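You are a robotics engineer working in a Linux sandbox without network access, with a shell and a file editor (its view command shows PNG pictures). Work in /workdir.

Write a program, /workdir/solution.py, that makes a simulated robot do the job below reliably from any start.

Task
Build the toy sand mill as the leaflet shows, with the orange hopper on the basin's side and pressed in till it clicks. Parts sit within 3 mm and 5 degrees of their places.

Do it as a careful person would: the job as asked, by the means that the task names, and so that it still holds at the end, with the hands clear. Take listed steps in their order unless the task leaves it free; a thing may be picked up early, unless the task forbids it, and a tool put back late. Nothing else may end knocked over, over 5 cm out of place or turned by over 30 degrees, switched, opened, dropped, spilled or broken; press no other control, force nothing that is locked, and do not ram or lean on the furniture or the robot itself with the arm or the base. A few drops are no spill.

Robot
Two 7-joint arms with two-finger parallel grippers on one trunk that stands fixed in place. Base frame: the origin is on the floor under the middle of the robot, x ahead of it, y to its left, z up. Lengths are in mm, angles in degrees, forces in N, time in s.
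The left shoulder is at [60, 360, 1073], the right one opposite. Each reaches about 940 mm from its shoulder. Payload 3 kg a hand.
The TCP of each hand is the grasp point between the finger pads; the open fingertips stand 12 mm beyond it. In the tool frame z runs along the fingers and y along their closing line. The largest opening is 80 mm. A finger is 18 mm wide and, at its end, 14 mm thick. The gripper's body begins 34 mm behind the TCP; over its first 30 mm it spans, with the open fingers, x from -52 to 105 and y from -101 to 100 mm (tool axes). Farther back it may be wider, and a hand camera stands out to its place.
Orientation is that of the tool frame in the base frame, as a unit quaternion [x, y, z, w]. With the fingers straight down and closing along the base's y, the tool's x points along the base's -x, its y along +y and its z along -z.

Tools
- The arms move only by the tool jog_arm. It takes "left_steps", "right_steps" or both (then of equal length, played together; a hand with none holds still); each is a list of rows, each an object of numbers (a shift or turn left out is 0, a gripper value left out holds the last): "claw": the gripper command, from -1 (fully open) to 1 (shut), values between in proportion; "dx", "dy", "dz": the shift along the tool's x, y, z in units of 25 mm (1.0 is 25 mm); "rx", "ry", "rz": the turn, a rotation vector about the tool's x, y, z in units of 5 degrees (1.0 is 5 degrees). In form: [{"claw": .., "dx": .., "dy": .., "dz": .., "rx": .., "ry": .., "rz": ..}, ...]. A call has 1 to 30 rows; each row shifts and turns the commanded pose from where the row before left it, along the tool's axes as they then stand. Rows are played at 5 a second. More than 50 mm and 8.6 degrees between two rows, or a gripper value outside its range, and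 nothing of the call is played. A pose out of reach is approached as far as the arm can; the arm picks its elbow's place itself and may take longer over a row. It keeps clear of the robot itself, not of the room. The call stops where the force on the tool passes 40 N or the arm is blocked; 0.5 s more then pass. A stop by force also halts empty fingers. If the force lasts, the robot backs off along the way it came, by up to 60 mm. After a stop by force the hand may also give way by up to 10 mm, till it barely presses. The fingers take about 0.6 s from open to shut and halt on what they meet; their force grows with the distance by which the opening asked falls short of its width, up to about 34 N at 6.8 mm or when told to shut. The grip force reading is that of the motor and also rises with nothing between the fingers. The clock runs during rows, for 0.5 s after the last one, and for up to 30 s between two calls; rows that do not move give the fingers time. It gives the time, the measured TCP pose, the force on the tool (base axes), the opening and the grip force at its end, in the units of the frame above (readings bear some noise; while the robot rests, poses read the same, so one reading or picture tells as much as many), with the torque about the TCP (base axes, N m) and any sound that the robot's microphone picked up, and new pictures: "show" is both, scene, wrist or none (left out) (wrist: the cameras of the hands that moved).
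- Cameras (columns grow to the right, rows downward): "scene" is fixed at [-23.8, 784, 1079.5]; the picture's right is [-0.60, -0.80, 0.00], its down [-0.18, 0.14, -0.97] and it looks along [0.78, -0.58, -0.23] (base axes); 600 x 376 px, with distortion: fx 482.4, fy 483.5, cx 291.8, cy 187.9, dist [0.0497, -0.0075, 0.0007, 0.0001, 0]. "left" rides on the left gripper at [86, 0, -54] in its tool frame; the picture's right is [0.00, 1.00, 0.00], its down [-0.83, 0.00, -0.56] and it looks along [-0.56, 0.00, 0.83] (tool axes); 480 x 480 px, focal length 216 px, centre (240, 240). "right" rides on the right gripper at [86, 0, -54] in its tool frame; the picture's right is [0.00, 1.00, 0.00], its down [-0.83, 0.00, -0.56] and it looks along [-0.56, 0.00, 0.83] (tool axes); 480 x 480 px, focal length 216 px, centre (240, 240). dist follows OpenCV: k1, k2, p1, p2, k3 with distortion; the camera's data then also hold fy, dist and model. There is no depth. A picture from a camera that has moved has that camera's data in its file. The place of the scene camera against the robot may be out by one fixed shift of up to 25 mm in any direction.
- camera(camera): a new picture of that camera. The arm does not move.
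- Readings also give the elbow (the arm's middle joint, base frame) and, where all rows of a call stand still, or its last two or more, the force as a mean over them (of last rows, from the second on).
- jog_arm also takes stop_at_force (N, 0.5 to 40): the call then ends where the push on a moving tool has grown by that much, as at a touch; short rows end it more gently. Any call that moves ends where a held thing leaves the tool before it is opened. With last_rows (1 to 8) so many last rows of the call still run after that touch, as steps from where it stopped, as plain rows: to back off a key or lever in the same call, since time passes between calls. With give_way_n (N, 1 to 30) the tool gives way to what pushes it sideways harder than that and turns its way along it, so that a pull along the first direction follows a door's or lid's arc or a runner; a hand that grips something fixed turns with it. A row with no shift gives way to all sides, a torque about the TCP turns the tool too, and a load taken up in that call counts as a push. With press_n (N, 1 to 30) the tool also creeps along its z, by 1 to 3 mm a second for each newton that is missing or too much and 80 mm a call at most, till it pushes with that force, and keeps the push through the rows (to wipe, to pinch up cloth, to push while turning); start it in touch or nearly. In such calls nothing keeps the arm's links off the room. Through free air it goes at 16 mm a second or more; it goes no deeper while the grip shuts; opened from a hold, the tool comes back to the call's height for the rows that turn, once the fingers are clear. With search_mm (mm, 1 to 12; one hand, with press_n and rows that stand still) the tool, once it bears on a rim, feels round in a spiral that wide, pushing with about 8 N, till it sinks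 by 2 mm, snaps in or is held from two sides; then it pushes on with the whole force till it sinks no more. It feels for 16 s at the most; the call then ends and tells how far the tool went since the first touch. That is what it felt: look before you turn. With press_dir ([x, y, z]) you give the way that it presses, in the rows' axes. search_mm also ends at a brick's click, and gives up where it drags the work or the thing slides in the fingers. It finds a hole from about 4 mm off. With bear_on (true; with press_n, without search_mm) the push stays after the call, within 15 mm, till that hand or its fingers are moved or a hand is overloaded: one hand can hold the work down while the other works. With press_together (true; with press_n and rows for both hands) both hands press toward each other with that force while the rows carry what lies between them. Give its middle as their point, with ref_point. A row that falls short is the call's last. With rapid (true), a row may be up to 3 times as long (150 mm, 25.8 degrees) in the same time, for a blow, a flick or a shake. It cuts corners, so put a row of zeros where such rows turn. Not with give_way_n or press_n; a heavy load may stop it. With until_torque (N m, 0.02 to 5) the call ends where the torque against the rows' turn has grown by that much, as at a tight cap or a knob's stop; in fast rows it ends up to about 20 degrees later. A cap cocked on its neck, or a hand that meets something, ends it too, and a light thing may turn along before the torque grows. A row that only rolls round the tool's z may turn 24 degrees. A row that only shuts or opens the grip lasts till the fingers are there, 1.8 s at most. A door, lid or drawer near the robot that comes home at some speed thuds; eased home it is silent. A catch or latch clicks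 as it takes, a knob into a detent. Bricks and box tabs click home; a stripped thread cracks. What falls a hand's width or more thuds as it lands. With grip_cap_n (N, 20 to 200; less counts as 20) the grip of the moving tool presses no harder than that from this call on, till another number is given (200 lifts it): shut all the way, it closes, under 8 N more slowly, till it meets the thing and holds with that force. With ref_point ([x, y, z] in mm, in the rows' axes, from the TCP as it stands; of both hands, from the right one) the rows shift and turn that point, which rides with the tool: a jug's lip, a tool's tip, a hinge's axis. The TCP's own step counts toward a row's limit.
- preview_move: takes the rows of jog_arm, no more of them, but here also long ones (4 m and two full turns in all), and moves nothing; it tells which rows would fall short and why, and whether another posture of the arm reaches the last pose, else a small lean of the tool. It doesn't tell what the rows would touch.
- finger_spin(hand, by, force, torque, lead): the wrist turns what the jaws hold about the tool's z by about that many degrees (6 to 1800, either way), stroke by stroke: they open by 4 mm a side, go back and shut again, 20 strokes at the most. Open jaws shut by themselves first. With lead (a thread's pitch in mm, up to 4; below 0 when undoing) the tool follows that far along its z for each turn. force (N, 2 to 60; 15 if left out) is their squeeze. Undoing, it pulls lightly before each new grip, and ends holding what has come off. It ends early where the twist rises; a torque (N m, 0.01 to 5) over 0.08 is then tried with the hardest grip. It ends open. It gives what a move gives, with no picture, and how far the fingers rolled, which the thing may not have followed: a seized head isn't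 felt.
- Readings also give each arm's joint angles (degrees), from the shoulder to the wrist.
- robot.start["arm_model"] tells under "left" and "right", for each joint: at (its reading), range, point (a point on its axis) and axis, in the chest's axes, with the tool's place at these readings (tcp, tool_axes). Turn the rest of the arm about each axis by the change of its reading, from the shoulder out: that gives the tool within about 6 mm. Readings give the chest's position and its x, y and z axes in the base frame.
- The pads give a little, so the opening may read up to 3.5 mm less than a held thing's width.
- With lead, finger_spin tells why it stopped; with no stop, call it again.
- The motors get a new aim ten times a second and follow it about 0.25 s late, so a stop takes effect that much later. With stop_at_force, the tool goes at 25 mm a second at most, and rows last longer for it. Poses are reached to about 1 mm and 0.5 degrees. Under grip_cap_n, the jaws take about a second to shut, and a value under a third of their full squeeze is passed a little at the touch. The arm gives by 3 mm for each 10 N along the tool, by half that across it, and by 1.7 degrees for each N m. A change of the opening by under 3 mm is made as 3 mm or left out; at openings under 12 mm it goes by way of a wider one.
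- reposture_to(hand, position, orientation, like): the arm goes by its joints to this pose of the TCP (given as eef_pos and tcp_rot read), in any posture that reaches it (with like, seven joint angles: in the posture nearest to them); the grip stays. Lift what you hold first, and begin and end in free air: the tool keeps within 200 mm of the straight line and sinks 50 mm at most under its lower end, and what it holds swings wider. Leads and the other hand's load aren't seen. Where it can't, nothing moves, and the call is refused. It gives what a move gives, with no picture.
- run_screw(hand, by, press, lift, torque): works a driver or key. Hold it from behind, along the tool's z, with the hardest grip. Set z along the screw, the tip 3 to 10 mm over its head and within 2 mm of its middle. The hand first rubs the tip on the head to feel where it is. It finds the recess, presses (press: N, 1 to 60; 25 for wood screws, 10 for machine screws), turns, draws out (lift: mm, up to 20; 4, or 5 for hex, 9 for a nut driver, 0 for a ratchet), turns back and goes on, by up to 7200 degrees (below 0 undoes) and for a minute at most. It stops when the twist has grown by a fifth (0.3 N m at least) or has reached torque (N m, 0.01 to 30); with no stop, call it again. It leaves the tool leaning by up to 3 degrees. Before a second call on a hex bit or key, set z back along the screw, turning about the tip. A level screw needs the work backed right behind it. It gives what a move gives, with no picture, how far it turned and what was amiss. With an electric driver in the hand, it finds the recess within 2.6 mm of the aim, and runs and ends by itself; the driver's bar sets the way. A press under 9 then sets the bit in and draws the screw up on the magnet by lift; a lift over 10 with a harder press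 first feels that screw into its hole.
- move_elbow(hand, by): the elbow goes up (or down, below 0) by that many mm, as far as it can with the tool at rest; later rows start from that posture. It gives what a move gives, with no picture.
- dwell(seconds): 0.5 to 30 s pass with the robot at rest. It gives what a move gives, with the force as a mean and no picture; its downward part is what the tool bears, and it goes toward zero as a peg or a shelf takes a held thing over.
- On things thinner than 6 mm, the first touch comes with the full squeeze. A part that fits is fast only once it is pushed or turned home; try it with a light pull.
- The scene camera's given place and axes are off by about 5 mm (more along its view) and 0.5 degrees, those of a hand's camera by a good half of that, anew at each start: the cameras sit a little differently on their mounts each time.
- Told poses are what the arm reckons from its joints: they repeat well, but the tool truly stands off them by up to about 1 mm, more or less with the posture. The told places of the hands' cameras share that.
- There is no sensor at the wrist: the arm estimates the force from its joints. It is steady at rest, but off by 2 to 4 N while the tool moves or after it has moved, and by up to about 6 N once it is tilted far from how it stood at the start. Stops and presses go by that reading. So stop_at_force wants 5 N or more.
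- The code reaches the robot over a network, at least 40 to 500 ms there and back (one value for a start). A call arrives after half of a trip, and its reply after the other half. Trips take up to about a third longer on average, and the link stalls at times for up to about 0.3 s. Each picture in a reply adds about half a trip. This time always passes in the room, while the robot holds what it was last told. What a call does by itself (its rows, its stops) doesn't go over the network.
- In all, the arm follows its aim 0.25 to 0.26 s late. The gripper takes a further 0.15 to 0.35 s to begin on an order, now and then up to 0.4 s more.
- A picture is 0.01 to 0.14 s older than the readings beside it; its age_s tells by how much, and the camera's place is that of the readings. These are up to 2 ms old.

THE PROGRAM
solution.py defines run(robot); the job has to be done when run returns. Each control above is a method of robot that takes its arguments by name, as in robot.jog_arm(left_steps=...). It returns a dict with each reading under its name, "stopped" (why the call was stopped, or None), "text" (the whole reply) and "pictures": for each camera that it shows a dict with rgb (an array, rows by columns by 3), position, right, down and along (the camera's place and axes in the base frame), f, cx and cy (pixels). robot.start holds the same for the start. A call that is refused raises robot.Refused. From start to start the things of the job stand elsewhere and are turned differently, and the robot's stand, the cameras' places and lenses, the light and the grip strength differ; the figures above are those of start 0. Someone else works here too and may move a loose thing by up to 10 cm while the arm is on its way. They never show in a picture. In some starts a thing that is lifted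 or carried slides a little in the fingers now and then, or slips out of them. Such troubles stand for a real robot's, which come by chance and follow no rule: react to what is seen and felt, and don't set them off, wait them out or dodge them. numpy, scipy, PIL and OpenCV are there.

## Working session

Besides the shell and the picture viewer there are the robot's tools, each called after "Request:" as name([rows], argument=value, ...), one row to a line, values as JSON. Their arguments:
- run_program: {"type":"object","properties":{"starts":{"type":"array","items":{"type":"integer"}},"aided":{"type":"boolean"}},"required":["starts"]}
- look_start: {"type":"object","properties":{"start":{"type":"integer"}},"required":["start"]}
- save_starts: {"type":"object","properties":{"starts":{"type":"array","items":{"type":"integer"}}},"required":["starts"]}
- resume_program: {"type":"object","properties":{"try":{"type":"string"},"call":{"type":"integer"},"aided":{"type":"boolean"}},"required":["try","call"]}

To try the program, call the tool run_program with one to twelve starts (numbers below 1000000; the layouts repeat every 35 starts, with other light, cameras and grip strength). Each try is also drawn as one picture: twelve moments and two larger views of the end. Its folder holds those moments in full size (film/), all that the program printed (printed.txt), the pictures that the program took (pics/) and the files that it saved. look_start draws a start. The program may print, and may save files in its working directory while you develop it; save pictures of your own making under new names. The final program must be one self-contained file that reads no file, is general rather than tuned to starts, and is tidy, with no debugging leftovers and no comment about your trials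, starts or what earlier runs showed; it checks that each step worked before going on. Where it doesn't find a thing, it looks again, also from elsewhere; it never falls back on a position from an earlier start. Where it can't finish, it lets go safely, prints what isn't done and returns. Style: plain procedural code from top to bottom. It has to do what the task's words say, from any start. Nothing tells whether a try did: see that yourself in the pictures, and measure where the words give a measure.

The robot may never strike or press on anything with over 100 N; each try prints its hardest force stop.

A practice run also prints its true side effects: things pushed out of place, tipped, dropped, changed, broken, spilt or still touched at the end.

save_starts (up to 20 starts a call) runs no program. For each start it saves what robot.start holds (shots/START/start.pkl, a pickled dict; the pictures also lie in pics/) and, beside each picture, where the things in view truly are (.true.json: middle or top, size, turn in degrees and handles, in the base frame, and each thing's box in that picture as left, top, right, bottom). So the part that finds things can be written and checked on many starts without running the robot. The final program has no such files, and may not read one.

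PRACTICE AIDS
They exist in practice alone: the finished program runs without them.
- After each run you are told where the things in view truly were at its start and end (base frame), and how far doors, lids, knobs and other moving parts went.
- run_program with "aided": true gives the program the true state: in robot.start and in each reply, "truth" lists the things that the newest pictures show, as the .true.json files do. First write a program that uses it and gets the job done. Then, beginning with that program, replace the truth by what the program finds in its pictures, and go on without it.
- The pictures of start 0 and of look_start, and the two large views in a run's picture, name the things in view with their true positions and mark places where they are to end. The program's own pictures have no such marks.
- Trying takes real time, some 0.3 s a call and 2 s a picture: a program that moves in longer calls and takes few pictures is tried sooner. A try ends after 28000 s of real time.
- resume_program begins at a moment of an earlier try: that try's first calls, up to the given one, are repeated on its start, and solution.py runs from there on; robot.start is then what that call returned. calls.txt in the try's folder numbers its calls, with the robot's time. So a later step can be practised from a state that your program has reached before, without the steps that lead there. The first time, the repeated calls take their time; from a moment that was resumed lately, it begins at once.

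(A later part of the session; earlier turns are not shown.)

```bash
cd /workdir && cat src/50_plan.py
```

```text
# ---------------------------------------------------------------- keeping clear

GRID = 2
MARGINS = (2, 6, 10, 16, 26)
TIGHTNESS = np.array([np.inf, 3.0, 1.0, 0.4, 0.15, 0.0])
REGRIP = 2.5
MAKESHIFT = 6
DRAG = 25


def box_skin(x0, x1, y0, y1, z0, z1, spacing):
    low, high = np.array([x0, y0, z0]), np.array([x1, y1, z1])
    lines = [np.linspace(a, b, 2 + int((b - a) / spacing)) for a, b in zip(low, high)]
    points = np.stack(np.meshgrid(*lines), axis=-1).reshape(-1, 3)
    return points[((points == low) | (points == high)).any(axis=1)]


@functools.cache
def hand_points(opening):
    """Points on the fingers, the palm, the camera, the box opposite it and the wrist, in the tool frame."""
    finger = np.vstack([box_skin(-9.5, 9.5, 0, 14.5, -6, 12, 5), box_skin(-11, 11, 6, 27, -34, -6, 7)])
    finger[:, 1] += opening / 2
    return np.vstack([finger, finger * [1, -1, 1], box_skin(-33, 33, -103, 103, -100, -34, 9),
                      box_skin(33, 98, -22, 22, -90, -47, 9), box_skin(108, 109, -22, 22, -90, -58, 9),
                      box_skin(-52, -33, -50, 50, -90, -41, 9),
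                      box_skin(-55, 55, -55, 55, -260, -100, 20)]).astype(np.float32)


def is_sound(tools, opening, table):
    """Which tool poses point downward enough and keep the hand off the table."""
    corners = hand_points(opening)[ConvexHull(hand_points(opening)).vertices]
    heights = (tools[:, 2, :3] @ corners.T).min(axis=1) + tools[:, 2, 3]
    return (tools[:, 2, 2] < -0.2) & (np.abs(tools[:, 2, 1]) < 0.6) & (heights > table + 1)


@functools.cache
def bulk(kind):
    """Points that mark the room a thing takes: the ball with its dish, the leaflet with the wall behind."""
    points = [shape(kind)["skin"], shape(kind)["edge"], shape(kind)["corners"]]
    if kind == "ball":
        points += [ring(radius, 20, count=120) for radius in range(30, 72, 4)]
    if kind == "leaflet":
        points += [carry(SHEET, box_skin(-8, 0, -222, 222, 0, 308, 4)), box_skin(175, 240, -900, 900, 899, 900, 5)]
    return np.vstack(points)


def cells_of(points, maps):
    cells = ((points[..., :2] - np.float32(WORKSPACE[:2])) / GRID + 0.5).astype(int)
    return cells[..., 0].clip(0, maps.shape[0] - 1), cells[..., 1].clip(0, maps.shape[1] - 1)


def relief(world, things):
    """Height maps of the table with these things on it, one for each margin by which they are grown."""
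    heights = np.zeros(np.subtract(WORKSPACE[2:], WORKSPACE[:2]) // GRID, np.float32)
    for thing in things:
        points = carry(thing["pose"], bulk(thing["kind"]))
        np.maximum.at(heights, cells_of(points, heights), np.float32(points[:, 2] - world["table"]))
    maps = []
    for margin, growth in zip(MARGINS, np.diff([0, *MARGINS]) // GRID):
        disc = np.hypot(*np.ogrid[-growth:growth + 1, -growth:growth + 1]) < growth + 0.5
        heights = cv2.dilate(heights, disc.astype(np.uint8))
        maps.append(np.where(heights > 0, heights + 0.7 * margin, 1) + np.float32(world["table"]))
    return np.stack(maps, axis=-1)


def lift_needed(maps, points, poses):
    """For each pose of some points and each margin, how much higher they would have to be to be clear."""
    poses = np.array(poses, np.float32)
    placed = points @ poses[:, :3, :3].transpose(0, 2, 1) + poses[:, None, :3, 3]
    return (maps[cells_of(placed, maps)] - placed[..., 2:]).max(axis=1)


def forearm_lift(world, maps, hand, joints):
    """For each posture, how much higher its forearm, which bulges to one side at the wrist, would have to be."""
    _, _, axes, places = forward(world["arm"][hand], joints)
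    wrist, to_elbow = world["chest"] + places[:, 4], places[:, 3] - places[:, 4]
    back, aside = axes[:, 4] * np.sum(axes[:, 4] * to_elbow, axis=1)[:, None], -SIDE[hand] * axes[:, 5]
    shares = np.linspace(0, 1, 11)
    spine = [wrist + share * back + bulge * np.clip(2.2 - 3 * share, 0, 1) * aside
             for share in shares[:9] for bulge in (-10, 40, 90)]
    spine += [wrist + share * to_elbow + side * axes[:, 3] for share in shares[8:] for side in (-55, 0, 55)]
    points = np.stack(spine, axis=1)[:, :, None] + lathe([(0, -54), (30, -44), (48, -15)], count=6)[5:]
    return (maps[(*cells_of(points, maps), -1)] - points[..., 2]).max(axis=(1, 2))


def pose_costs(world, maps, hand, poses, opening):
    """How awkward tool poses are for a hand that comes down on them; infinite where it cannot."""
    poses, costs = np.array(poses), np.full(len(poses), np.inf)
    wrists = poses[:, :3, 3] - 207 * poses[:, :3, 2]
    near = np.flatnonzero(is_sound(poses, opening, world["table"]) & (norm(wrists - shoulder(world, hand)) < 820))
    for first in range(0, len(near), 200):
        batch = near[first:first + 200]
        costs[batch] = TIGHTNESS[(lift_needed(maps, hand_points(opening), poses[batch]) <= 0).sum(axis=1)]
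    clear = np.flatnonzero(np.isfinite(costs))
    if len(clear):
        joints, strain = postures(world, hand, np.vstack([poses[clear], raised(poses[clear], 70)]))
        lift = forearm_lift(world, maps, hand, joints[:len(clear)])
        view_blocked = lift_needed(maps, box_skin(48, 70, -16, 16, -13, -12, 6), poses[clear])[:, 0] > 0
        costs[clear] += 3 * (1 + poses[clear, 2, 2]) + 2 * np.abs(poses[clear, 2, 1]) + 1.2 * view_blocked
        costs[clear] += strain.reshape(2, -1).max(axis=0) + np.where(lift > 0, np.inf, ramp(lift, -10, 10))
    return costs


def entry_to(tool, distance=30):
    """The pose above a grip from which the fingers slide round the part."""
    return shift(*(distance * unit(UP - tool[2, 1] * tool[:3, 1]))) @ tool


def inland(world, places):
    """How far places lie inside the piece of table on which the things stood at first."""
    return -(places[:, :2] @ world["tabletop"][:, :2].T + world["tabletop"][:, 2]).max(axis=1)


def exposure(world, maps, path):
    """A path's length, counting more where the held part would be over other things or off the table."""
    poses, form = path @ world["held"]["in_hand"], shape(world["held"]["kind"])
    middles = np.array([carry(pose, form["middle"]) for pose in poses])
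    over = [maps[(*cells_of(carry(pose, form["cloud"]), maps), -1)].max() > world["table"] + 2 for pose in poses]
    return norm(np.gradient(middles[:, :2], axis=0)) @ (0.5 + ramp(-inland(world, middles), 0, 40) * 3 + over)


def route(world, maps, hand, goal, points):
    """Tool poses across the table, high enough to be clear, from above the tool to above the goal."""
    direct, base = arc(world, hand, goal), shoulder(world, hand)
    bow = np.sin(np.linspace(0, np.pi, len(direct))).clip(0) ** 0.5
    courses = [np.array([shift(*(share * pull * unit((base - pose[:3, 3])[:2]))) @ pose
                         for share, pose in zip(bow, direct)])
               for pull in (0, 40, 90, 160, 240, -40, -90) if abs(pull) < 15 * len(direct)]
    if world["held"]:
        courses.sort(key=lambda course: exposure(world, maps, course))
    for level, course in itertools.product((4, 2, 1, 0), courses):
        path = course.copy()
        lift = lift_needed(maps, points, path)[:, level] + 2 + 2 * level
        for _ in range(3):
            heights = np.pad(path[:, 2, 3] + lift.clip(0), 1)
            heights = np.max([heights[:-2], heights[1:-1], heights[2:]], axis=0)
            path[:, 2, 3] = np.minimum(np.maximum.accumulate(heights), np.maximum.accumulate(heights[::-1])[::-1])
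            joints, strain = postures(world, hand, path)
            lift = 1.5 * (forearm_lift(world, maps, hand, joints) + 10 + 5 * level) + 5
            if not np.isfinite(strain[1:]).all():
                break
            if lift.max() <= 5:
                return list(path)
    return None


# ---------------------------------------------------------------- choosing grips

def pinches(kind):
    """Where the pads can go on an upright part: place, the hand's yaws, width, opening, and a cost."""
    if kind in FRAME_HEIGHT:
        top = FRAME_HEIGHT[kind]
        return [((0, 0, top - 19), [90], 52, 66, 0), ((0, 0, top - 10), [90], 52, 66, 1),
                ((0, 0, top - 19), [0], 16, 30, 1.5), ((0, 0, top - 13), [0], 16, 30, 2),
                ((-PEG_X, 0, top + 16), [30, 60, 120, 150, 210, 240, 300, 330], 8, 20, MAKESHIFT)]
    return {"wheel": [((0, 0, 15), [90], 27, 56, 0), ((0, 0, 31), [90], 40, 56, 1), ((0, 0, 23), [0], 36, 48, 1)],
            "bridge": [((0, 0, 30), [0, 180], 74, 80, 0), ((0, 0, 44), [0, 180], 74, 80, 1),
                       ((0, 32, 44), [90, 270], 52, 66, 3), ((0, -32, 44), [90, 270], 52, 66, 3)],
            "hopper": [((0, 0, 43), [0], 58, 74, 0), ((0, 0, 49), [0], 58, 74, 1)],
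            "strainer": [((0, 0, 28), [0], 14, 26, 0), ((0, 0, 32), [0], 14, 26, 0.8)],
            "flag": [((0, 0, 62), [0], 5, 20, 0), ((0, 0, 62), [180], 5, 20, 0.7),
                     ((0, 0, 50), range(30, 360, 60), 5, 64, 2)]}[kind]


def rescue_pinches(kind):
    """Where the pads can go on a fallen part: place, the hand's yaws, width and opening."""
    if kind in FRAME_HEIGHT:
        return [((0, 0, z), [yaw], width, width + 16)
                for z in (FRAME_HEIGHT[kind] - 22, 14) for yaw, width in ((90, 52), (0, 16))]
    return {"wheel": [((0, 0, 26), [90], 40, 56), ((0, 28, 0), [90, 120, 270, 300], 7, 22)],
            "bridge": [((0, 0, 30), [0, 180], 74, 80), ((36, 0, 45), [0, 180], 42, 58),
                       ((-42, 0, 45), [0, 180], 42, 58), ((0, PEG_Y, 22), [90, 270], 52, 68),
                       ((0, -PEG_Y, 22), [90, 270], 52, 68)],
            "hopper": [((0, 0, 44), [0], 58, 74), ((0, 0, 7), [0], 23, 40)],
            "strainer": [((0, 0, 11), [0], 58, 74), ((0, 0, 22), [0], 14, 28)],
            "flag": [((0, 0, 11), range(0, 360, 36), 20, 62)]}[kind]


def hits(kind, tool, points):
    """Whether points of a hand, whose pose is given in a part's frame, touch that part."""
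    points = carry(tool, points)
    points = points[norm(points - shape(kind)["middle"]) < shape(kind)["radius"] + 1]
    return (depth_in(shape(kind)["pieces"], points) > -0.4).any()


def can_close(kind, tool, width, opening):
    """Whether the pads, and nothing else of the hand, meet a part at the given width."""
    pad = box_skin(-7, 7, width / 2 - 2, width / 2, -5, 7, 3)
    return (hits(kind, tool, pad) and hits(kind, tool, pad * [1, -1, 1])
            and not any(hits(kind, tool, hand_points(between)) for between in range(width + 4, opening, 10)))


def landings(kind):
    """The ways to put a part on a table at height zero, each with a toll; some right themselves from a slant."""
    slants = {"flag": [15], "bridge": [15], "hopper": [90], "strainer": [20, 40, 60]}.get(kind, [])
    slanted = [(toppled(kind, slant, side), slant / 15 if slant < 90 else np.inf)
               for slant in slants for side in {side for _, side in FALLS[kind]}]
    return [(rests(kind)[0], 0), *slanted, *((rest, np.inf) for rest in rests(kind)[1:])]


@functools.cache
def grips(kind):
    """The ways to hold an upright part: the tool's pose in the part's frame, width, opening and cost."""
    found = []
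    for place, yaws, width, opening, cost in pinches(kind):
        for yaw, lean in itertools.product(yaws, range(-60, 61, 15)):
            pose = hand_pose(place, yaw, lean)
            if can_close(kind, pose, width, opening):
                poor_view = max(-lean, 0) / 60 + 2 * (kind == "bridge" and lean > 15)
                found.append({"pose": pose, "width": width, "opening": opening, "cost": cost + poor_view})
    return found


@functools.cache
def rescue_grips(kind):
    """The ways to hold a fallen part."""
    found = [{"pose": hand_pose(place, yaw, lean) @ shift(z=-back), "width": width, "opening": opening,
              "cost": back / 9} for place, yaws, width, opening in rescue_pinches(kind)
             for yaw, lean, back in itertools.product(yaws, range(-180, 180, 15), (4, 13))]
    return [grip for grip in found if can_close(kind, grip["pose"], grip["width"], grip["opening"])]


def grip_costs(world, maps, kind, poses, choice=grips):
    """For each pose of a part, each hand, each grip and each of the part's symmetries: the cost to hold it so."""
    tools = (np.array(poses)[:, None, None] @ np.array(symmetries(kind))
             @ np.array([grip["pose"] for grip in choice(kind)])[:, None])
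    openings = np.array([grip["opening"] for grip in choice(kind)])
    costs = np.zeros((len(poses), len(HANDS), *tools.shape[1:3]))
    for (h, hand), opening in itertools.product(enumerate(HANDS), set(openings)):
        some = tools[:, openings == opening]
        costs[:, h, openings == opening] = pose_costs(
            world, maps, hand, some.reshape(-1, 4, 4), opening).reshape(some.shape[:3])
    misses = [sum((miss is grip) + (miss["width"] == grip["width"]) for miss in world["misses"])
              for grip in choice(kind)]
    return costs + np.add(misses, [grip["cost"] / 2 for grip in choice(kind)])[:, None]


def free_spots(world, maps, kind):
    """Roomy places on the table to stand a part, those in reach of both arms first."""
    room = GRID * cv2.distanceTransform((maps[..., 0] < world["table"] + 2).astype(np.uint8), cv2.DIST_L2, 5)
    spots = np.stack(np.mgrid[WORKSPACE[0]:WORKSPACE[2]:15, WORKSPACE[1]:WORKSPACE[3]:15], axis=-1).reshape(-1, 2)
    unsure = [norm(spots - middle_of(thing)[:2]) - 100 - min(shape(thing["kind"])["radius"], 100)
              for thing in world["things"] if thing["lost"]]
    room = np.min([room[cells_of(spots, maps)], *unsure], axis=0) - norm(shape(kind)["corners"][:, :2]).max()
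    far = np.array([norm(spots - shoulder(world, hand)[:2]) for hand in HANDS])
    merit = (room.clip(None, 70) + 0.3 * inland(world, spots).clip(None, 80)
             - 0.25 * (far.max(axis=0) - 720).clip(0, 160) - (far.min(axis=0) - 720).clip(0))
    usable = (room > 14) & (inland(world, spots) > 0)
    chosen = []
    for spot in spots[usable][np.argsort(-merit[usable])]:
        if len(chosen) < 12 and all(norm(spot - other) > 65 for other in chosen):
            chosen.append(spot)
    return chosen


def first_move(thing, choice, picks, targets, places, tolls, direct=True):
    """The first move of the cheapest chain from target to target. A chain ends at a target for its toll."""
    for _ in range(2):
        onward = (places + tolls[:, None, None]).min(axis=0)
        tolls = np.minimum(tolls, REGRIP + (places + onward).min(axis=(1, 2)))
    tolls[0] += 0 if direct else np.inf
    total = (places + tolls[:, None, None])[..., None] + picks
    target, h, g, twin = np.unravel_index(total.argmin(), total.shape)
    return {"cost": total.min(), "thing": thing, "hand": HANDS[h], "grip": choice(thing["kind"])[g],
            "from": thing["pose"] @ symmetries(thing["kind"])[twin], "to": targets[target],
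            "final": choice is grips and target == 0}


def plan_drag(world, thing, maps):
    """A move that puts the fingertips on a part that they cannot get round, and draws it toward the open."""
    form = shape(thing["kind"])
    skin = carry(thing["pose"], form["skin"])
    top = skin[np.argmax(skin[:, 2] - 0.2 * norm((skin - skin.mean(axis=0))[:, :2]))]
    tools = np.array([hand_pose(top, yaw, lean) @ shift(-7 * np.sign(lean), 0, -12)
                      for yaw in range(0, 360, 15) for lean in range(-60, 61, 15)])
    moves = [{"cost": np.inf}]
    for way in (50 * unit(spot - top[:2]) for spot in free_spots(world, maps, thing["kind"])):
        poses = [shift(*(share * way)) @ thing["pose"] for share in (0.25, 0.5, 0.75, 1)]
        blocked = lift_needed(maps, form["cloud"], poses) > 5
        for hand in HANDS * (not blocked[:, 0].any()):
            costs = sum(pose_costs(world, maps, hand, shift(*(share * way)) @ tools, 0) for share in (0, 0.5, 1)) / 3
            moves.append({"cost": DRAG + costs.min() + blocked.sum(), "thing": thing, "hand": hand, "grip": None,
                          "tool": tools[costs.argmin()], "way": shift(*way)})
    return min(moves, key=lambda move: move["cost"])


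def rescue_costs(world, maps, kind, poses):
    """The grip costs for poses of a part that lie alike, ruling out grips where it would catch on the hand."""
    costs = grip_costs(world, maps, kind, poses, rescue_grips)
    for g, twin in np.argwhere(np.isfinite(costs).any(axis=(0, 1))):
        grip, pose = rescue_grips(kind)[g], poses[0] @ symmetries(kind)[twin]
        if any(hits(kind, inverse(pose) @ entry_to(pose @ grip["pose"], height), hand_points(grip["opening"]))
               for height in range(4, 60, 5)):
            costs[..., g, twin] = np.inf
    return costs


def plan_rescue(world, thing):
    """The first move on the best way to stand a fallen part up."""
    kind, maps = thing["kind"], relief(world, others_than(world, thing))
    picks = rescue_costs(world, maps, kind, [thing["pose"]])[0]
    spots = [shift(*spot, world["table"]) @ turn("z", yaw)
             for spot in free_spots(world, maps, kind)[:4] for yaw in range(0, 360, 45)]
    if not spots or np.isinf(picks).all():
        return plan_drag(world, thing, maps)
    targets = [spots @ rest for rest, _ in landings(kind)]
    places = np.vstack([rescue_costs(world, maps, kind, poses).min(axis=3) for poses in targets])
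    tolls = np.repeat([toll for _, toll in landings(kind)], len(spots))
    return first_move(thing, rescue_grips, picks, np.vstack(targets), places, tolls)


def plan(world, thing, goal, coming=()):
    """The first move on the best way to bring a part to its goal, directly or by setting it down to regrip.

    Where other things are coming first, the part is only moved to where they will not hem it in.
    """
    if angle_between(upward_axis(thing), UP) > 15:
        return plan_rescue(world, thing)
    kind, others = thing["kind"], others_than(world, thing)
    now = relief(world, others)
    then = relief(world, [*others, *coming]) if coming else now
    picks = grip_costs(world, now, kind, [thing["pose"]])[0]
    if np.isinf(picks).all() and not coming:
        return plan_drag(world, thing, now)
    places = grip_costs(world, then, kind, [goal]).min(axis=3)
    places[..., [grip["cost"] >= MAKESHIFT for grip in grips(kind)]] = np.inf
    stops = []
    if coming or (picks.min(axis=2) + places).min() > REGRIP + places.min():
        yaws = [0] if kind in ("hopper", "strainer") else range(0, 180, 45)
        stops = [shift(*spot, world["table"]) @ turn("z", yaw) @ rests(kind)[0]
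                 for spot in free_spots(world, then, kind) for yaw in yaws]
    if stops:
        places = np.vstack([places, grip_costs(world, then, kind, stops).min(axis=3)])
    return first_move(thing, grips, picks, [goal, *stops], places, np.array([0] + [np.inf] * len(stops)), not coming)
```

```bash
cd /workdir && cat dev/b.sh; grep -n "tilt 15.0" runs/022_start135/log.txt | head; n=$(grep -n "tilt 15.0" runs/022_start135/log.txt | sed -n 3p | cut -d: -f1); sed -n "$n,$((n+50))p" runs/022_start135/log.txt | cut -c1-260
```

```text
#!/bin/bash
# usage: b.sh run regex before after [filter-regex] [nth]
n=$(grep -n "$2" runs/$1/log.txt | sed -n "${6:-1}p" | cut -d: -f1)
a=$((n-$3)); [ $a -lt 1 ] && a=1
sed -n "${a},$((n+$4))p" runs/$1/log.txt | grep -E "${5:-.}" | sed 's/ q\[[^]]*\]//; s/jog_a //; s/\.0,/,/g; s/\.0\]/]/g; s/the force on the tool changed.*tool got/FORCE/; s/, /,/g; s/.stop_at_force.: /sf/; s/-0,/0,/g; s/-0\]/0]/g' | cut -c1-240
643:PLAN flag mid [677.6, 2.3, 745.4] yaw -179.7 tilt 89.9 right width 20 lean 45 cost 5.5 to [715.0, 105.0, 739.5] yaw 17.4 tilt 15.0 False
668:     fit follow set_dow 1 flag mid [723.4, 118.6, 781.6] yaw 17.1 tilt 15.0 moved [0.0, 0.0, 0.0] [0.0, 0.0, 0.0] like 0.0 | true [684.0, 170.0, 745.0] yaw 173.0 tilt 90 z [730.0, 761.0]
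782:PLAN flag mid [660.8, 9.4, 745.0] yaw -44.5 tilt 89.9 left width 20 lean 45 cost 5.1 to [685.0, 255.0, 739.5] yaw -62.4 tilt 15.0 False
1056:PLAN flag mid [649.1, 21.7, 745.3] yaw 135.4 tilt 90.0 left width 20 lean 45 cost 5.1 to [685.0, 255.0, 739.5] yaw 152.4 tilt 15.0 False
1167:PLAN flag mid [649.0, 21.1, 744.9] yaw 135.0 tilt 89.9 left width 20 lean 45 cost 5.1 to [685.0, 255.0, 739.5] yaw 152.4 tilt 15.0 False
1280:PLAN flag mid [649.5, 21.0, 745.3] yaw 134.9 tilt 90.0 left width 20 lean 45 cost 5.1 to [685.0, 255.0, 739.5] yaw 152.4 tilt 15.0 False
1391:PLAN flag mid [650.0, 20.5, 745.2] yaw 135.2 tilt 89.8 left width 20 lean 45 cost 5.1 to [685.0, 255.0, 739.5] yaw 152.4 tilt 15.0 False
1411:     held flag mid [669.5, 250.9, 806.8] yaw 152.4 tilt 15.0 in hand [7.6, -0.1, 20.7] like 0.72 | true [670.0, 251.0, 807.0] yaw 153.0 tilt 16 z [761.0, 852.0]
1502:PLAN flag mid [649.7, 20.6, 745.1] yaw 135.1 tilt 89.7 left width 20 lean 45 cost 5.1 to [685.0, 255.0, 739.5] yaw 152.4 tilt 15.0 False
1615:PLAN flag mid [662.6, 9.3, 745.0] yaw -44.5 tilt 89.8 left width 20 lean 45 cost 5.1 to [685.0, 255.0, 739.5] yaw -62.4 tilt 15.0 False
PLAN flag mid [660.8, 9.4, 745.0] yaw -44.5 tilt 89.9 left width 20 lean 45 cost 5.1 to [685.0, 255.0, 739.5] yaw -62.4 tilt 15.0 False
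571 jog_a r travel<park  t1334.1 p[669.8, -39.8, 930.0] F[2.4, 2.4, -0.2] w79.5 g0.1 q[27.0, 33.0, 0.0, 93.0, -0.0, 54.0, -74.0]  
572 jog_a r travel<park  t1337.6 p[578.5, -336.3, 1086.9] F[3.29, 1.76, 1.8] w79.5 g0.1 q[15.0, -6.0, -12.0, 123.0, -1.0, 63.0, -47.0]  
573 repos r travel<park  t1339.3 p[578.8, -336.2, 1087.2] F[3.3, 2.1, 1.4] w79.5 g0.1 q[5.0, -6.0, -2.0, 123.0, -0.0, 63.0, -48.0]  
574 jog_a r travel<park  t1342.8 p[349.2, -480.0, 1107.2] F[2.56, 1.0, 0.66] w79.5 g0.1 q[-15.0, -45.0, -6.0, 153.0, -4.0, 72.0, -18.0]  
575 jog_a l travel<pick_up  t1344.0 p[349.6, 480.0, 1108.4] F[0.9, 1.7, 0.5] w80.0 g0.1 q[-22.0, -45.0, -0.0, 153.0, -0.0, 72.0, -22.0]  
576 jog_a l travel<pick_up  t1347.9 p[610.0, 355.4, 1051.2] F[-0.18, 2.01, 0.48] w62.1 g0.1 q[-8.0, 4.0, 17.0, 119.0, -32.0, 65.0, -40.0]  
577 repos l travel<pick_up  t1349.7 p[609.9, 355.3, 1051.3] F[-0.1, 1.5, -0.1] w62.1 g0.2 q[5.0, 3.0, 4.0, 119.0, -31.0, 65.0, -40.0]  
578 jog_a l travel<pick_up  t1354.0 p[672.0, 30.7, 814.8] F[-0.4, 2.51, -0.54] w62.1 g0.1 q[30.0, 47.0, 8.0, 91.0, -65.0, 58.0, -55.0]  
579 PIC 134 left pick_up<make_a_move
     fit follow sight 1 flag mid [660.0, 10.1, 744.7] yaw -44.5 tilt 89.2 moved [-0.8, 0.7, -0.3] [-0.7, -0.0, 0.2] like 0.46 | true [660.0, 10.0, 745.0] yaw -44.0 tilt 90 z [730.0, 761.0]
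580 jog_a l pick_up<make_a_move {'stop_at_force': 8} t1358.4 p[670.5, 32.1, 755.7] F[-0.8, 3.0, -0.4] w62.1 g0.1 q[31.0, 54.0, 7.0, 88.0, -66.0, 55.0, -51.0]  
581 jog_a l set_fingers<pick_up  t1360.6 p[670.6, 32.1, 755.9] F[-0.53, 2.99, -0.29] w18.6 g41.5 q[31.0, 54.0, 7.0, 88.0, -66.0, 55.0, -51.0]  
582 jog_a l pick_up<make_a_move  t1362.2 p[670.7, 31.7, 771.6] F[0.3, 3.1, 0.0] w18.6 g41.5 q[31.0, 52.0, 7.0, 89.0, -66.0, 56.0, -52.0]  
583 jog_a l travel<bring_over  t1363.4 p[670.8, 31.7, 774.9] F[-1.0, 2.4, -0.6] w18.6 g41.7 q[31.0, 52.0, 7.0, 89.0, -66.0, 56.0, -52.0]  
584 jog_a l travel<bring_over  t1367.4 p[708.7, 177.4, 848.5] F[-1.17, 1.31, -0.02] w18.6 g41.9 q[6.0, 50.0, 20.0, 76.0, -30.0, 78.0, -99.0]  
585 repos l travel<bring_over  t1369.2 p[708.1, 177.2, 848.1] F[-1.4, -0.6, -1.5] w18.6 g41.6 q[19.0, 49.0, 1.0, 76.0, -15.0, 74.0, -106.0]  
586 jog_a l travel<bring_over  t1372.8 p[687.5, 257.0, 787.7] F[0.48, 0.42, -0.49] w18.6 g41.9 q[-9.0, 50.0, 16.0, 87.0, 11.0, 65.0, -138.0]  
587 repos l travel<bring_over  t1374.5 p[687.4, 257.3, 787.8] F[1.8, 2.3, -0.8] w18.6 g41.6 q[3.0, 49.0, 0.0, 86.0, 23.0, 67.0, -145.0]  
588 PIC 135 left set_down<make_a_move
     held flag mid [681.1, 239.9, 807.1] yaw -62.3 tilt 15.2 in hand [7.9, -0.0, 20.2] like 0.78 | true [681.0, 240.0, 807.0] yaw -64.0 tilt 16 z [761.0, 852.0]
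589 jog_a l set_down<make_a_move {'stop_at_force': 7} t1377.2 p[687.8, 257.5, 768.7] F[0.6, 3.6, 0.9] w18.6 g42.0 q[3.0, 51.0, 1.0, 85.0, 23.0, 66.0, -145.0]  
590 jog_a l set_down<make_a_move {'stop_at_force': 5} t1380.0 p[687.2, 257.0, 762.3] F[-0.4, 2.3, 2.4] w18.6 g41.9 q[3.0, 52.0, 1.0, 85.0, 24.0, 66.0, -146.0] stopped in row 9 (left hand): the force on the tool changed by as much as was asked; the commanded po
591 jog_a l set_fingers<let_go  t1382.1 p[687.2, 257.0, 762.2] F[-0.37, 2.16, 2.25] w61.6 g0.0 q[3.0, 52.0, 1.0, 85.0, 24.0, 66.0, -146.0]  
592 jog_a l let_go<set_down  t1384.8 p[687.2, 257.5, 817.3] F[0.5, 2.4, -2.9] w61.6 g0.1 q[2.0, 46.0, 2.0, 87.0, 23.0, 69.0, -144.0]  
593 PIC 136 left set_down<make_a_move
     fit follow set_dow 1 flag mid [683.9, 238.3, 781.4] yaw -55.2 tilt 16.5 moved [3.1, -1.5, -0.2] [0.2, 3.9, 6.1] like 0.01 | true [652.0, 198.0, 745.0] yaw -51.0 tilt 90 z [730.0, 761.0]
594 jog_a l travel<look_around  t1387.2 p[687.6, 257.9, 873.6] F[1.0, 1.9, -1.1] w61.6 g0.1 q[2.0, 40.0, 2.0, 88.0, 22.0, 74.0, -142.0]  
595 jog_a l travel<look_around  t1391.6 p[677.0, 287.7, 987.5] F[-0.27, 1.24, 1.09] w79.5 g0.1 q[21.0, 18.0, -15.0, 108.0, 6.0, 55.0, -79.0]  
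596 repos l travel<look_around  t1393.5 p[676.8, 287.4, 987.3] F[-1.1, 0.4, 0.1] w79.5 g0.1 q[7.0, 17.0, -1.0, 108.0, 0.0, 55.0, -75.0]  
597 PIC 137 left look_around<find_again
598 jog_a l travel<look_around  t1395.7 p[676.6, 287.5, 987.8] F[-1.44, 0.64, 0.01] w79.5 g0.0 q[7.0, 17.0, -1.0, 108.0, 1.0, 55.0, -75.0]  
599 jog_a l travel<look_around  t1399.5 p[634.4, 247.8, 1007.1] F[-2.75, 1.88, -0.15] w79.5 g0.2 q[16.0, 10.0, -5.0, 116.0, 1.0, 54.0, -1.0]  
600 PIC 138 left look_around<find_again
601 jog_a l travel<look_around  t1401.6 p[634.4, 247.8, 1007.1] F[-2.64, 1.7, -0.01] w79.5 g0.0 q[16.0, 10.0, -5.0, 116.0, 1.0, 54.0, -1.0]  
602 jog_a l travel<look_around  t1405.4 p[658.2, 195.6, 1015.1] F[-0.27, 2.15, -1.68] w79.5 g0.2 q[24.0, 16.0, -10.0, 106.0, 3.0, 58.0, 72.0]  
603 PIC 139 left look_around<find_again
     hunt flag mid [651.4, 198.6, 745.0] yaw -52.6 tilt 87.8 0.82 | true [652.0, 198.0, 745.0] yaw -51.0 tilt 90 z [730.0, 761.0]
PLAN drag flag mid [651.4, 198.6, 745.0] yaw -52.6 tilt 87.8 left [664.3, 214.5, 771.6] yaw 45.0 tilt 150.0 [34.6, 36.1]
604 jog_a l travel<drag  t1410.2 p[658.2, 195.7, 1015.1] F[-0.37, 2.44, -1.69] w79.5 g0.0 q[24.0, 16.0, -10.0, 106.0, 3.0, 58.0, 72.0]  
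605 jog_a l travel<drag  t1415.0 p[668.5, 205.1, 981.5] F[0.9, 1.53, 0.55] w0.0 g33.0 q[7.0, 24.0, 5.0, 97.0, 9.0, 69.0, -31.0]  
606 jog_a l travel<drag  t1419.8 p[663.9, 214.8, 927.9] F[-0.54, 1.7, -0.48] w0.0 g32.7 q[-11.0, 34.0, 22.0, 94.0, 12.0, 73.0, -132.0]  
607 repos l travel<drag  t1421.5 p[663.7, 214.8, 927.9] F[0.6, 0.7, 0.7] w0.0 g31.9 q[6.0, 32.0, 1.0, 93.0, 24.0, 75.0, -138.0]  
608 PIC 140 left drag<make_a_move
     fit follow drag 1 flag mid [651.2, 198.7, 744.6] yaw -52.7 tilt 88.0 moved [-0.2, 0.1, -0.4] [0.4, -0.3, 5.1] like 0.75 | true [652.0, 198.0, 745.0] yaw -51.0 tilt 90 z [730.0, 761.0]
609 jog_a l drag<make_a_move {'stop_at_force': 5} t1429.3 p[664.1, 214.6, 837.9] F[-0.4, 2.9, -1.2] w0.0 g32.6 q[6.0, 40.0, 2.0, 94.0, 24.0, 67.0, -141.0]  
610 jog_a l drag<make_a_move {'stop_at_force': 5} t1435.1 p[664.5, 214.4, 772.8] F[0.3, 1.3, -0.7] w0.0 g32.8 q[6.0, 48.0, 2.0, 92.0, 25.0, 62.0, -144.0] stopped in row 24 (left hand): the force on the tool changed by as much as was asked; the commanded pose n
611 jog_a l press<drag {'press_n': 6} t1439.6 p[698.3, 251.4, 767.4] F[0.3, 1.5, 1.0] w0.0 g32.1 q[3.0, 53.0, 1.0, 82.0, 24.0, 68.0, -144.0]  
612 jog_a l drag<make_a_move  t1442.0 p[698.2, 250.6, 822.1] F[1.8, -0.4, -1.4] w0.0 g32.6 q[3.0, 47.0, 1.0, 84.0, 23.0, 71.0, -143.0]  
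613 jog_a l travel<look_around  t1443.6 p[697.6, 250.8, 874.2] F[-1.0, 1.2, -2.7] w0.0 g32.0 q[2.0, 42.0, 2.0, 84.0, 22.0, 75.0, -141.0]  
614 jog_a l travel<look_around  t1447.9 p[646.7, 248.2, 1014.6] F[-0.32, 2.48, 0.64] w80.0 g0.1 q[23.0, 12.0, -13.0, 112.0, 4.0, 57.0, -77.0]  
```

```bash
cd /workdir && cat dev/wrap.py | head -150; cat dev/v.py
```

```text
# ================= development wrapper (not part of the final program)
import pickle, copy, time, traceback, sys, inspect
_LOG=open('log.txt','w'); _D={'pics':[], 'world':None,'n':0,'truth':None}
def _log(*a): print(*a,file=_LOG,flush=True)
def _r(v,n=1): return np.round(np.array(v,float),n).tolist()
_NAMES={'yellow mill base':'base','blue side frame':'blue','green side frame':'green','red paddle wheel':'wheel','white bridge':'bridge','purple strainer':'strainer','pink flag':'flag','orange hopper':'hopper','tennis ball':'ball','sand mill leaflet':'leaflet'}
def _true(th):
    c=[t for t in (_D['truth'] or []) if _NAMES.get(t['name'])==th['kind']]
    if not c: return ''
    t=min(c,key=lambda t:norm(np.array(t['centre'])-middle_of(th)))
    return f"| true {t['centre']} yaw {t['yaw']} tilt {t['tilt']} z {t['foot_top_z']}"
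def _p(pose): return f"{_r(pose[:3,3])} yaw {bearing(pose[:3,0]):.1f} tilt {angle_between(pose[:3,2],UP):.1f}"
def _th(th): return f"{th['kind']} mid {_r(middle_of(th))} yaw {bearing(th['pose'][:3,0]):.1f} tilt {angle_between(th['pose'][:3,2],UP):.1f}"
def _snap(w): return {'things':copy.deepcopy(w['things']),'mount':dict(w['mount']),'table':w['table'],'held':[i for i,t in enumerate(w['things']) if t is w['held']],'mill':[i for m in w['mill'] for i,t in enumerate(w['things']) if t is m]}
_DROP=0.0; _KINDS=None; _SEED=0
def _drop(robot,w,k):
    key=[a for a in k if a.endswith('steps')][0]; rows=k[key]; th=w['held']
    rng=_D.setdefault('rng',np.random.default_rng(int(abs(robot.start['left_eef_pos'][0]*10))+_SEED))
    if 'fuse' not in th: th['fuse']=int(rng.integers(2,13)) if rng.random()<_DROP and (not _KINDS or th['kind'] in _KINDS) else 1e9
    n=th['fuse']; th['fuse']-=len(rows)
    if th['fuse']>0: return robot.jog_arm(**k)
    th['fuse']=1e9; _D['n']+=1
    claw=max(-1,1-(th['width']+22)/40)
    robot.jog_arm(**{key:[{**r,'claw':claw} if i>=n-3 else r for i,r in enumerate(rows[:n])]+[{'claw':claw}]*4})
    robot.jog_arm(**{key:[{'claw':claw}]*3}); robot.jog_arm(**{key:[{'claw':1}]*3}); _D['n']+=2; r=dict(robot.jog_arm(**{key:[{'claw':1}]*3})); r['stopped']='DROP'
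    return r
class _Robot:
    def __init__(s,r): s.r=r; s.start=r.start; s.Refused=r.Refused
    def __getattr__(s,name):
        def call(**k):
            w=_D['world']
            if w is not None and _D['pics'] and 'after' not in _D['pics'][-1]: _D['pics'][-1]['after']=_snap(w)
            who='<'.join(f.function for f in inspect.stack(0)[2:4])
            try: r=_drop(s.r,w,k) if name=='jog_arm' and w and w['held'] and who.startswith('travel') else getattr(s.r,name)(**k)
            except s.Refused as e:
                _D['n']+=1; _log('REFUSED',name,e); raise
            _D['n']+=1
            if r.get('truth'): _D['truth']=r['truth']
            if name=='camera':
                h=k['camera']; p=dict(r['pictures'][h]); p['rgb']=cv2.imencode('.png',p['rgb'])[1]
                _D['pics'].append({'hand':h,'pic':p,'width':w['reading'].get(h+'_width'),'truth':r.get('truth'),'before':_snap(w),'who':who,'call':_D['n']})
                _log(f"{_D['n']} PIC {len(_D['pics'])-1} {h} {who}")
            else:
                h=k.get('hand') or ('left' if 'left_steps' in k else 'right')
                o={a:b for a,b in k.items() if a in('stop_at_force','press_n','search_mm','give_way_n','by')}
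                extra={a:b for a,b in r.items() if not a.startswith(('left','right','chest')) and a not in('text','truth','pictures','time_s','stopped','stops so far') and not a.startswith('hardest')}
                if any('leant' in a for a in extra): print(_D['n'],extra)
                _log(f"{_D['n']} {name[:5]} {h[0]} {who} {o or ''} t{r['time_s']} p{r[h+'_eef_pos']} F{r.get(h+'_mean force',r[h+'_ft_force'])} w{r[h+'_width']} g{r[h+'_finger_force']} q{_r(r[h+'_joint angles'],0)}",r['stopped'] or '',extra or '')
            return r
        return call
def _hook(name,after):
    f=globals()[name]
    def g(*a,**k):
        _D['world']=a[0]; _D['depth']=_D.get('depth',0)+1
        pre=copy.deepcopy(a[1][0]) if name=='fit' else None
        try: res=f(*a,**k)
        finally: _D['depth']-=1
        if _D['depth']==0: after(res,pre,*a,**k)
        return res
    globals()[name]=g
def _a_fit(res,pre,w,things,views,*a,**k):
    th=things[0]; d=inverse(pre['pose'])@th['pose']
    _log('     fit',inspect.stack(0)[2].function[:7],inspect.stack(0)[3].function[:7],len(things),_th(th),'moved',_r(middle_of(th)-middle_of(pre)),_r(np.degrees(rotvec(d))),'like',round(likeness(w,things,views),2),_true(th))
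_hook('fit',_a_fit)
_hook('hunt',lambda res,pre,w,th,*a,**k:_log('     hunt',_th(th),round(res,2),_true(th)))
_hook('calibrate',lambda res,pre,w,*a,**k:_log('     calibrate table',round(w['table'],1),[_r((inverse(nominal_mount(h))@w['mount'][h])[:3,3]) for h in HANDS]))
_hook('next_move',lambda m,pre,w,*a,**k:_log('PLAN drag',_th(m['thing']),m['hand'],_p(m['tool']),_r(m['way'][:2,3])) if not m['grip'] else _log('PLAN',_th(m['thing']),m['hand'],'width',m['grip']['width'],'lean',round(angle_between(m['grip']['pose'][:3,2],-UP)),'cost',round(m['cost'],1),'to',_p(m['to']),m['final']))
_hook('best_fit',lambda res,pre,w,th,*a,**k:_log('     best',_th(th),round(res,2),_true(th)))
_hook('review',lambda *a,**k:None)
_hook('measure_held',lambda res,pre,w,v:_log('     held',_th(w['held']),'in hand',_r(w['held']['in_hand'][:3,3]),'like',round(likeness(w,[w['held']],[v]),2),_true(w['held'])))
_plan_rescue=plan_rescue
def plan_rescue(world,thing):
    if _SEED%2 and not thing.get('dragged'):
        m=plan_drag(world,thing,relief(world,others_than(world,thing)))
        if np.isfinite(m['cost']): thing['dragged']=True; return {**m,'cost':1}
    return _plan_rescue(world,thing)
_print=print
def print(*a,**k):
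    if 'file' not in k: _log('PRINT',*a)
    _print(*a,**k)
_run=run
def run(robot):
    t=time.process_time()
    try: _run(_Robot(robot))
    except Exception: _log(traceback.format_exc()); print(traceback.format_exc()[-600:])
    finally:
        s={k:v for k,v in robot.start.items()}
        pickle.dump((s,_D['pics']),open('pics.pkl','wb')); _log('cpu',time.process_time()-t)
import sys; sys.path.insert(0,'/workdir/dev')
from rv import *
ims=[]
for run,i in eval(sys.argv[1]):
    w,v,d=get(run,i,'after')
    for t in w['things']: t['lost']=False
    ims.append(crop(w,v,others_than(w),480,(240,240),240,f"{i} {d['who']}"))
montage(ims,min(4,len(ims)))
```

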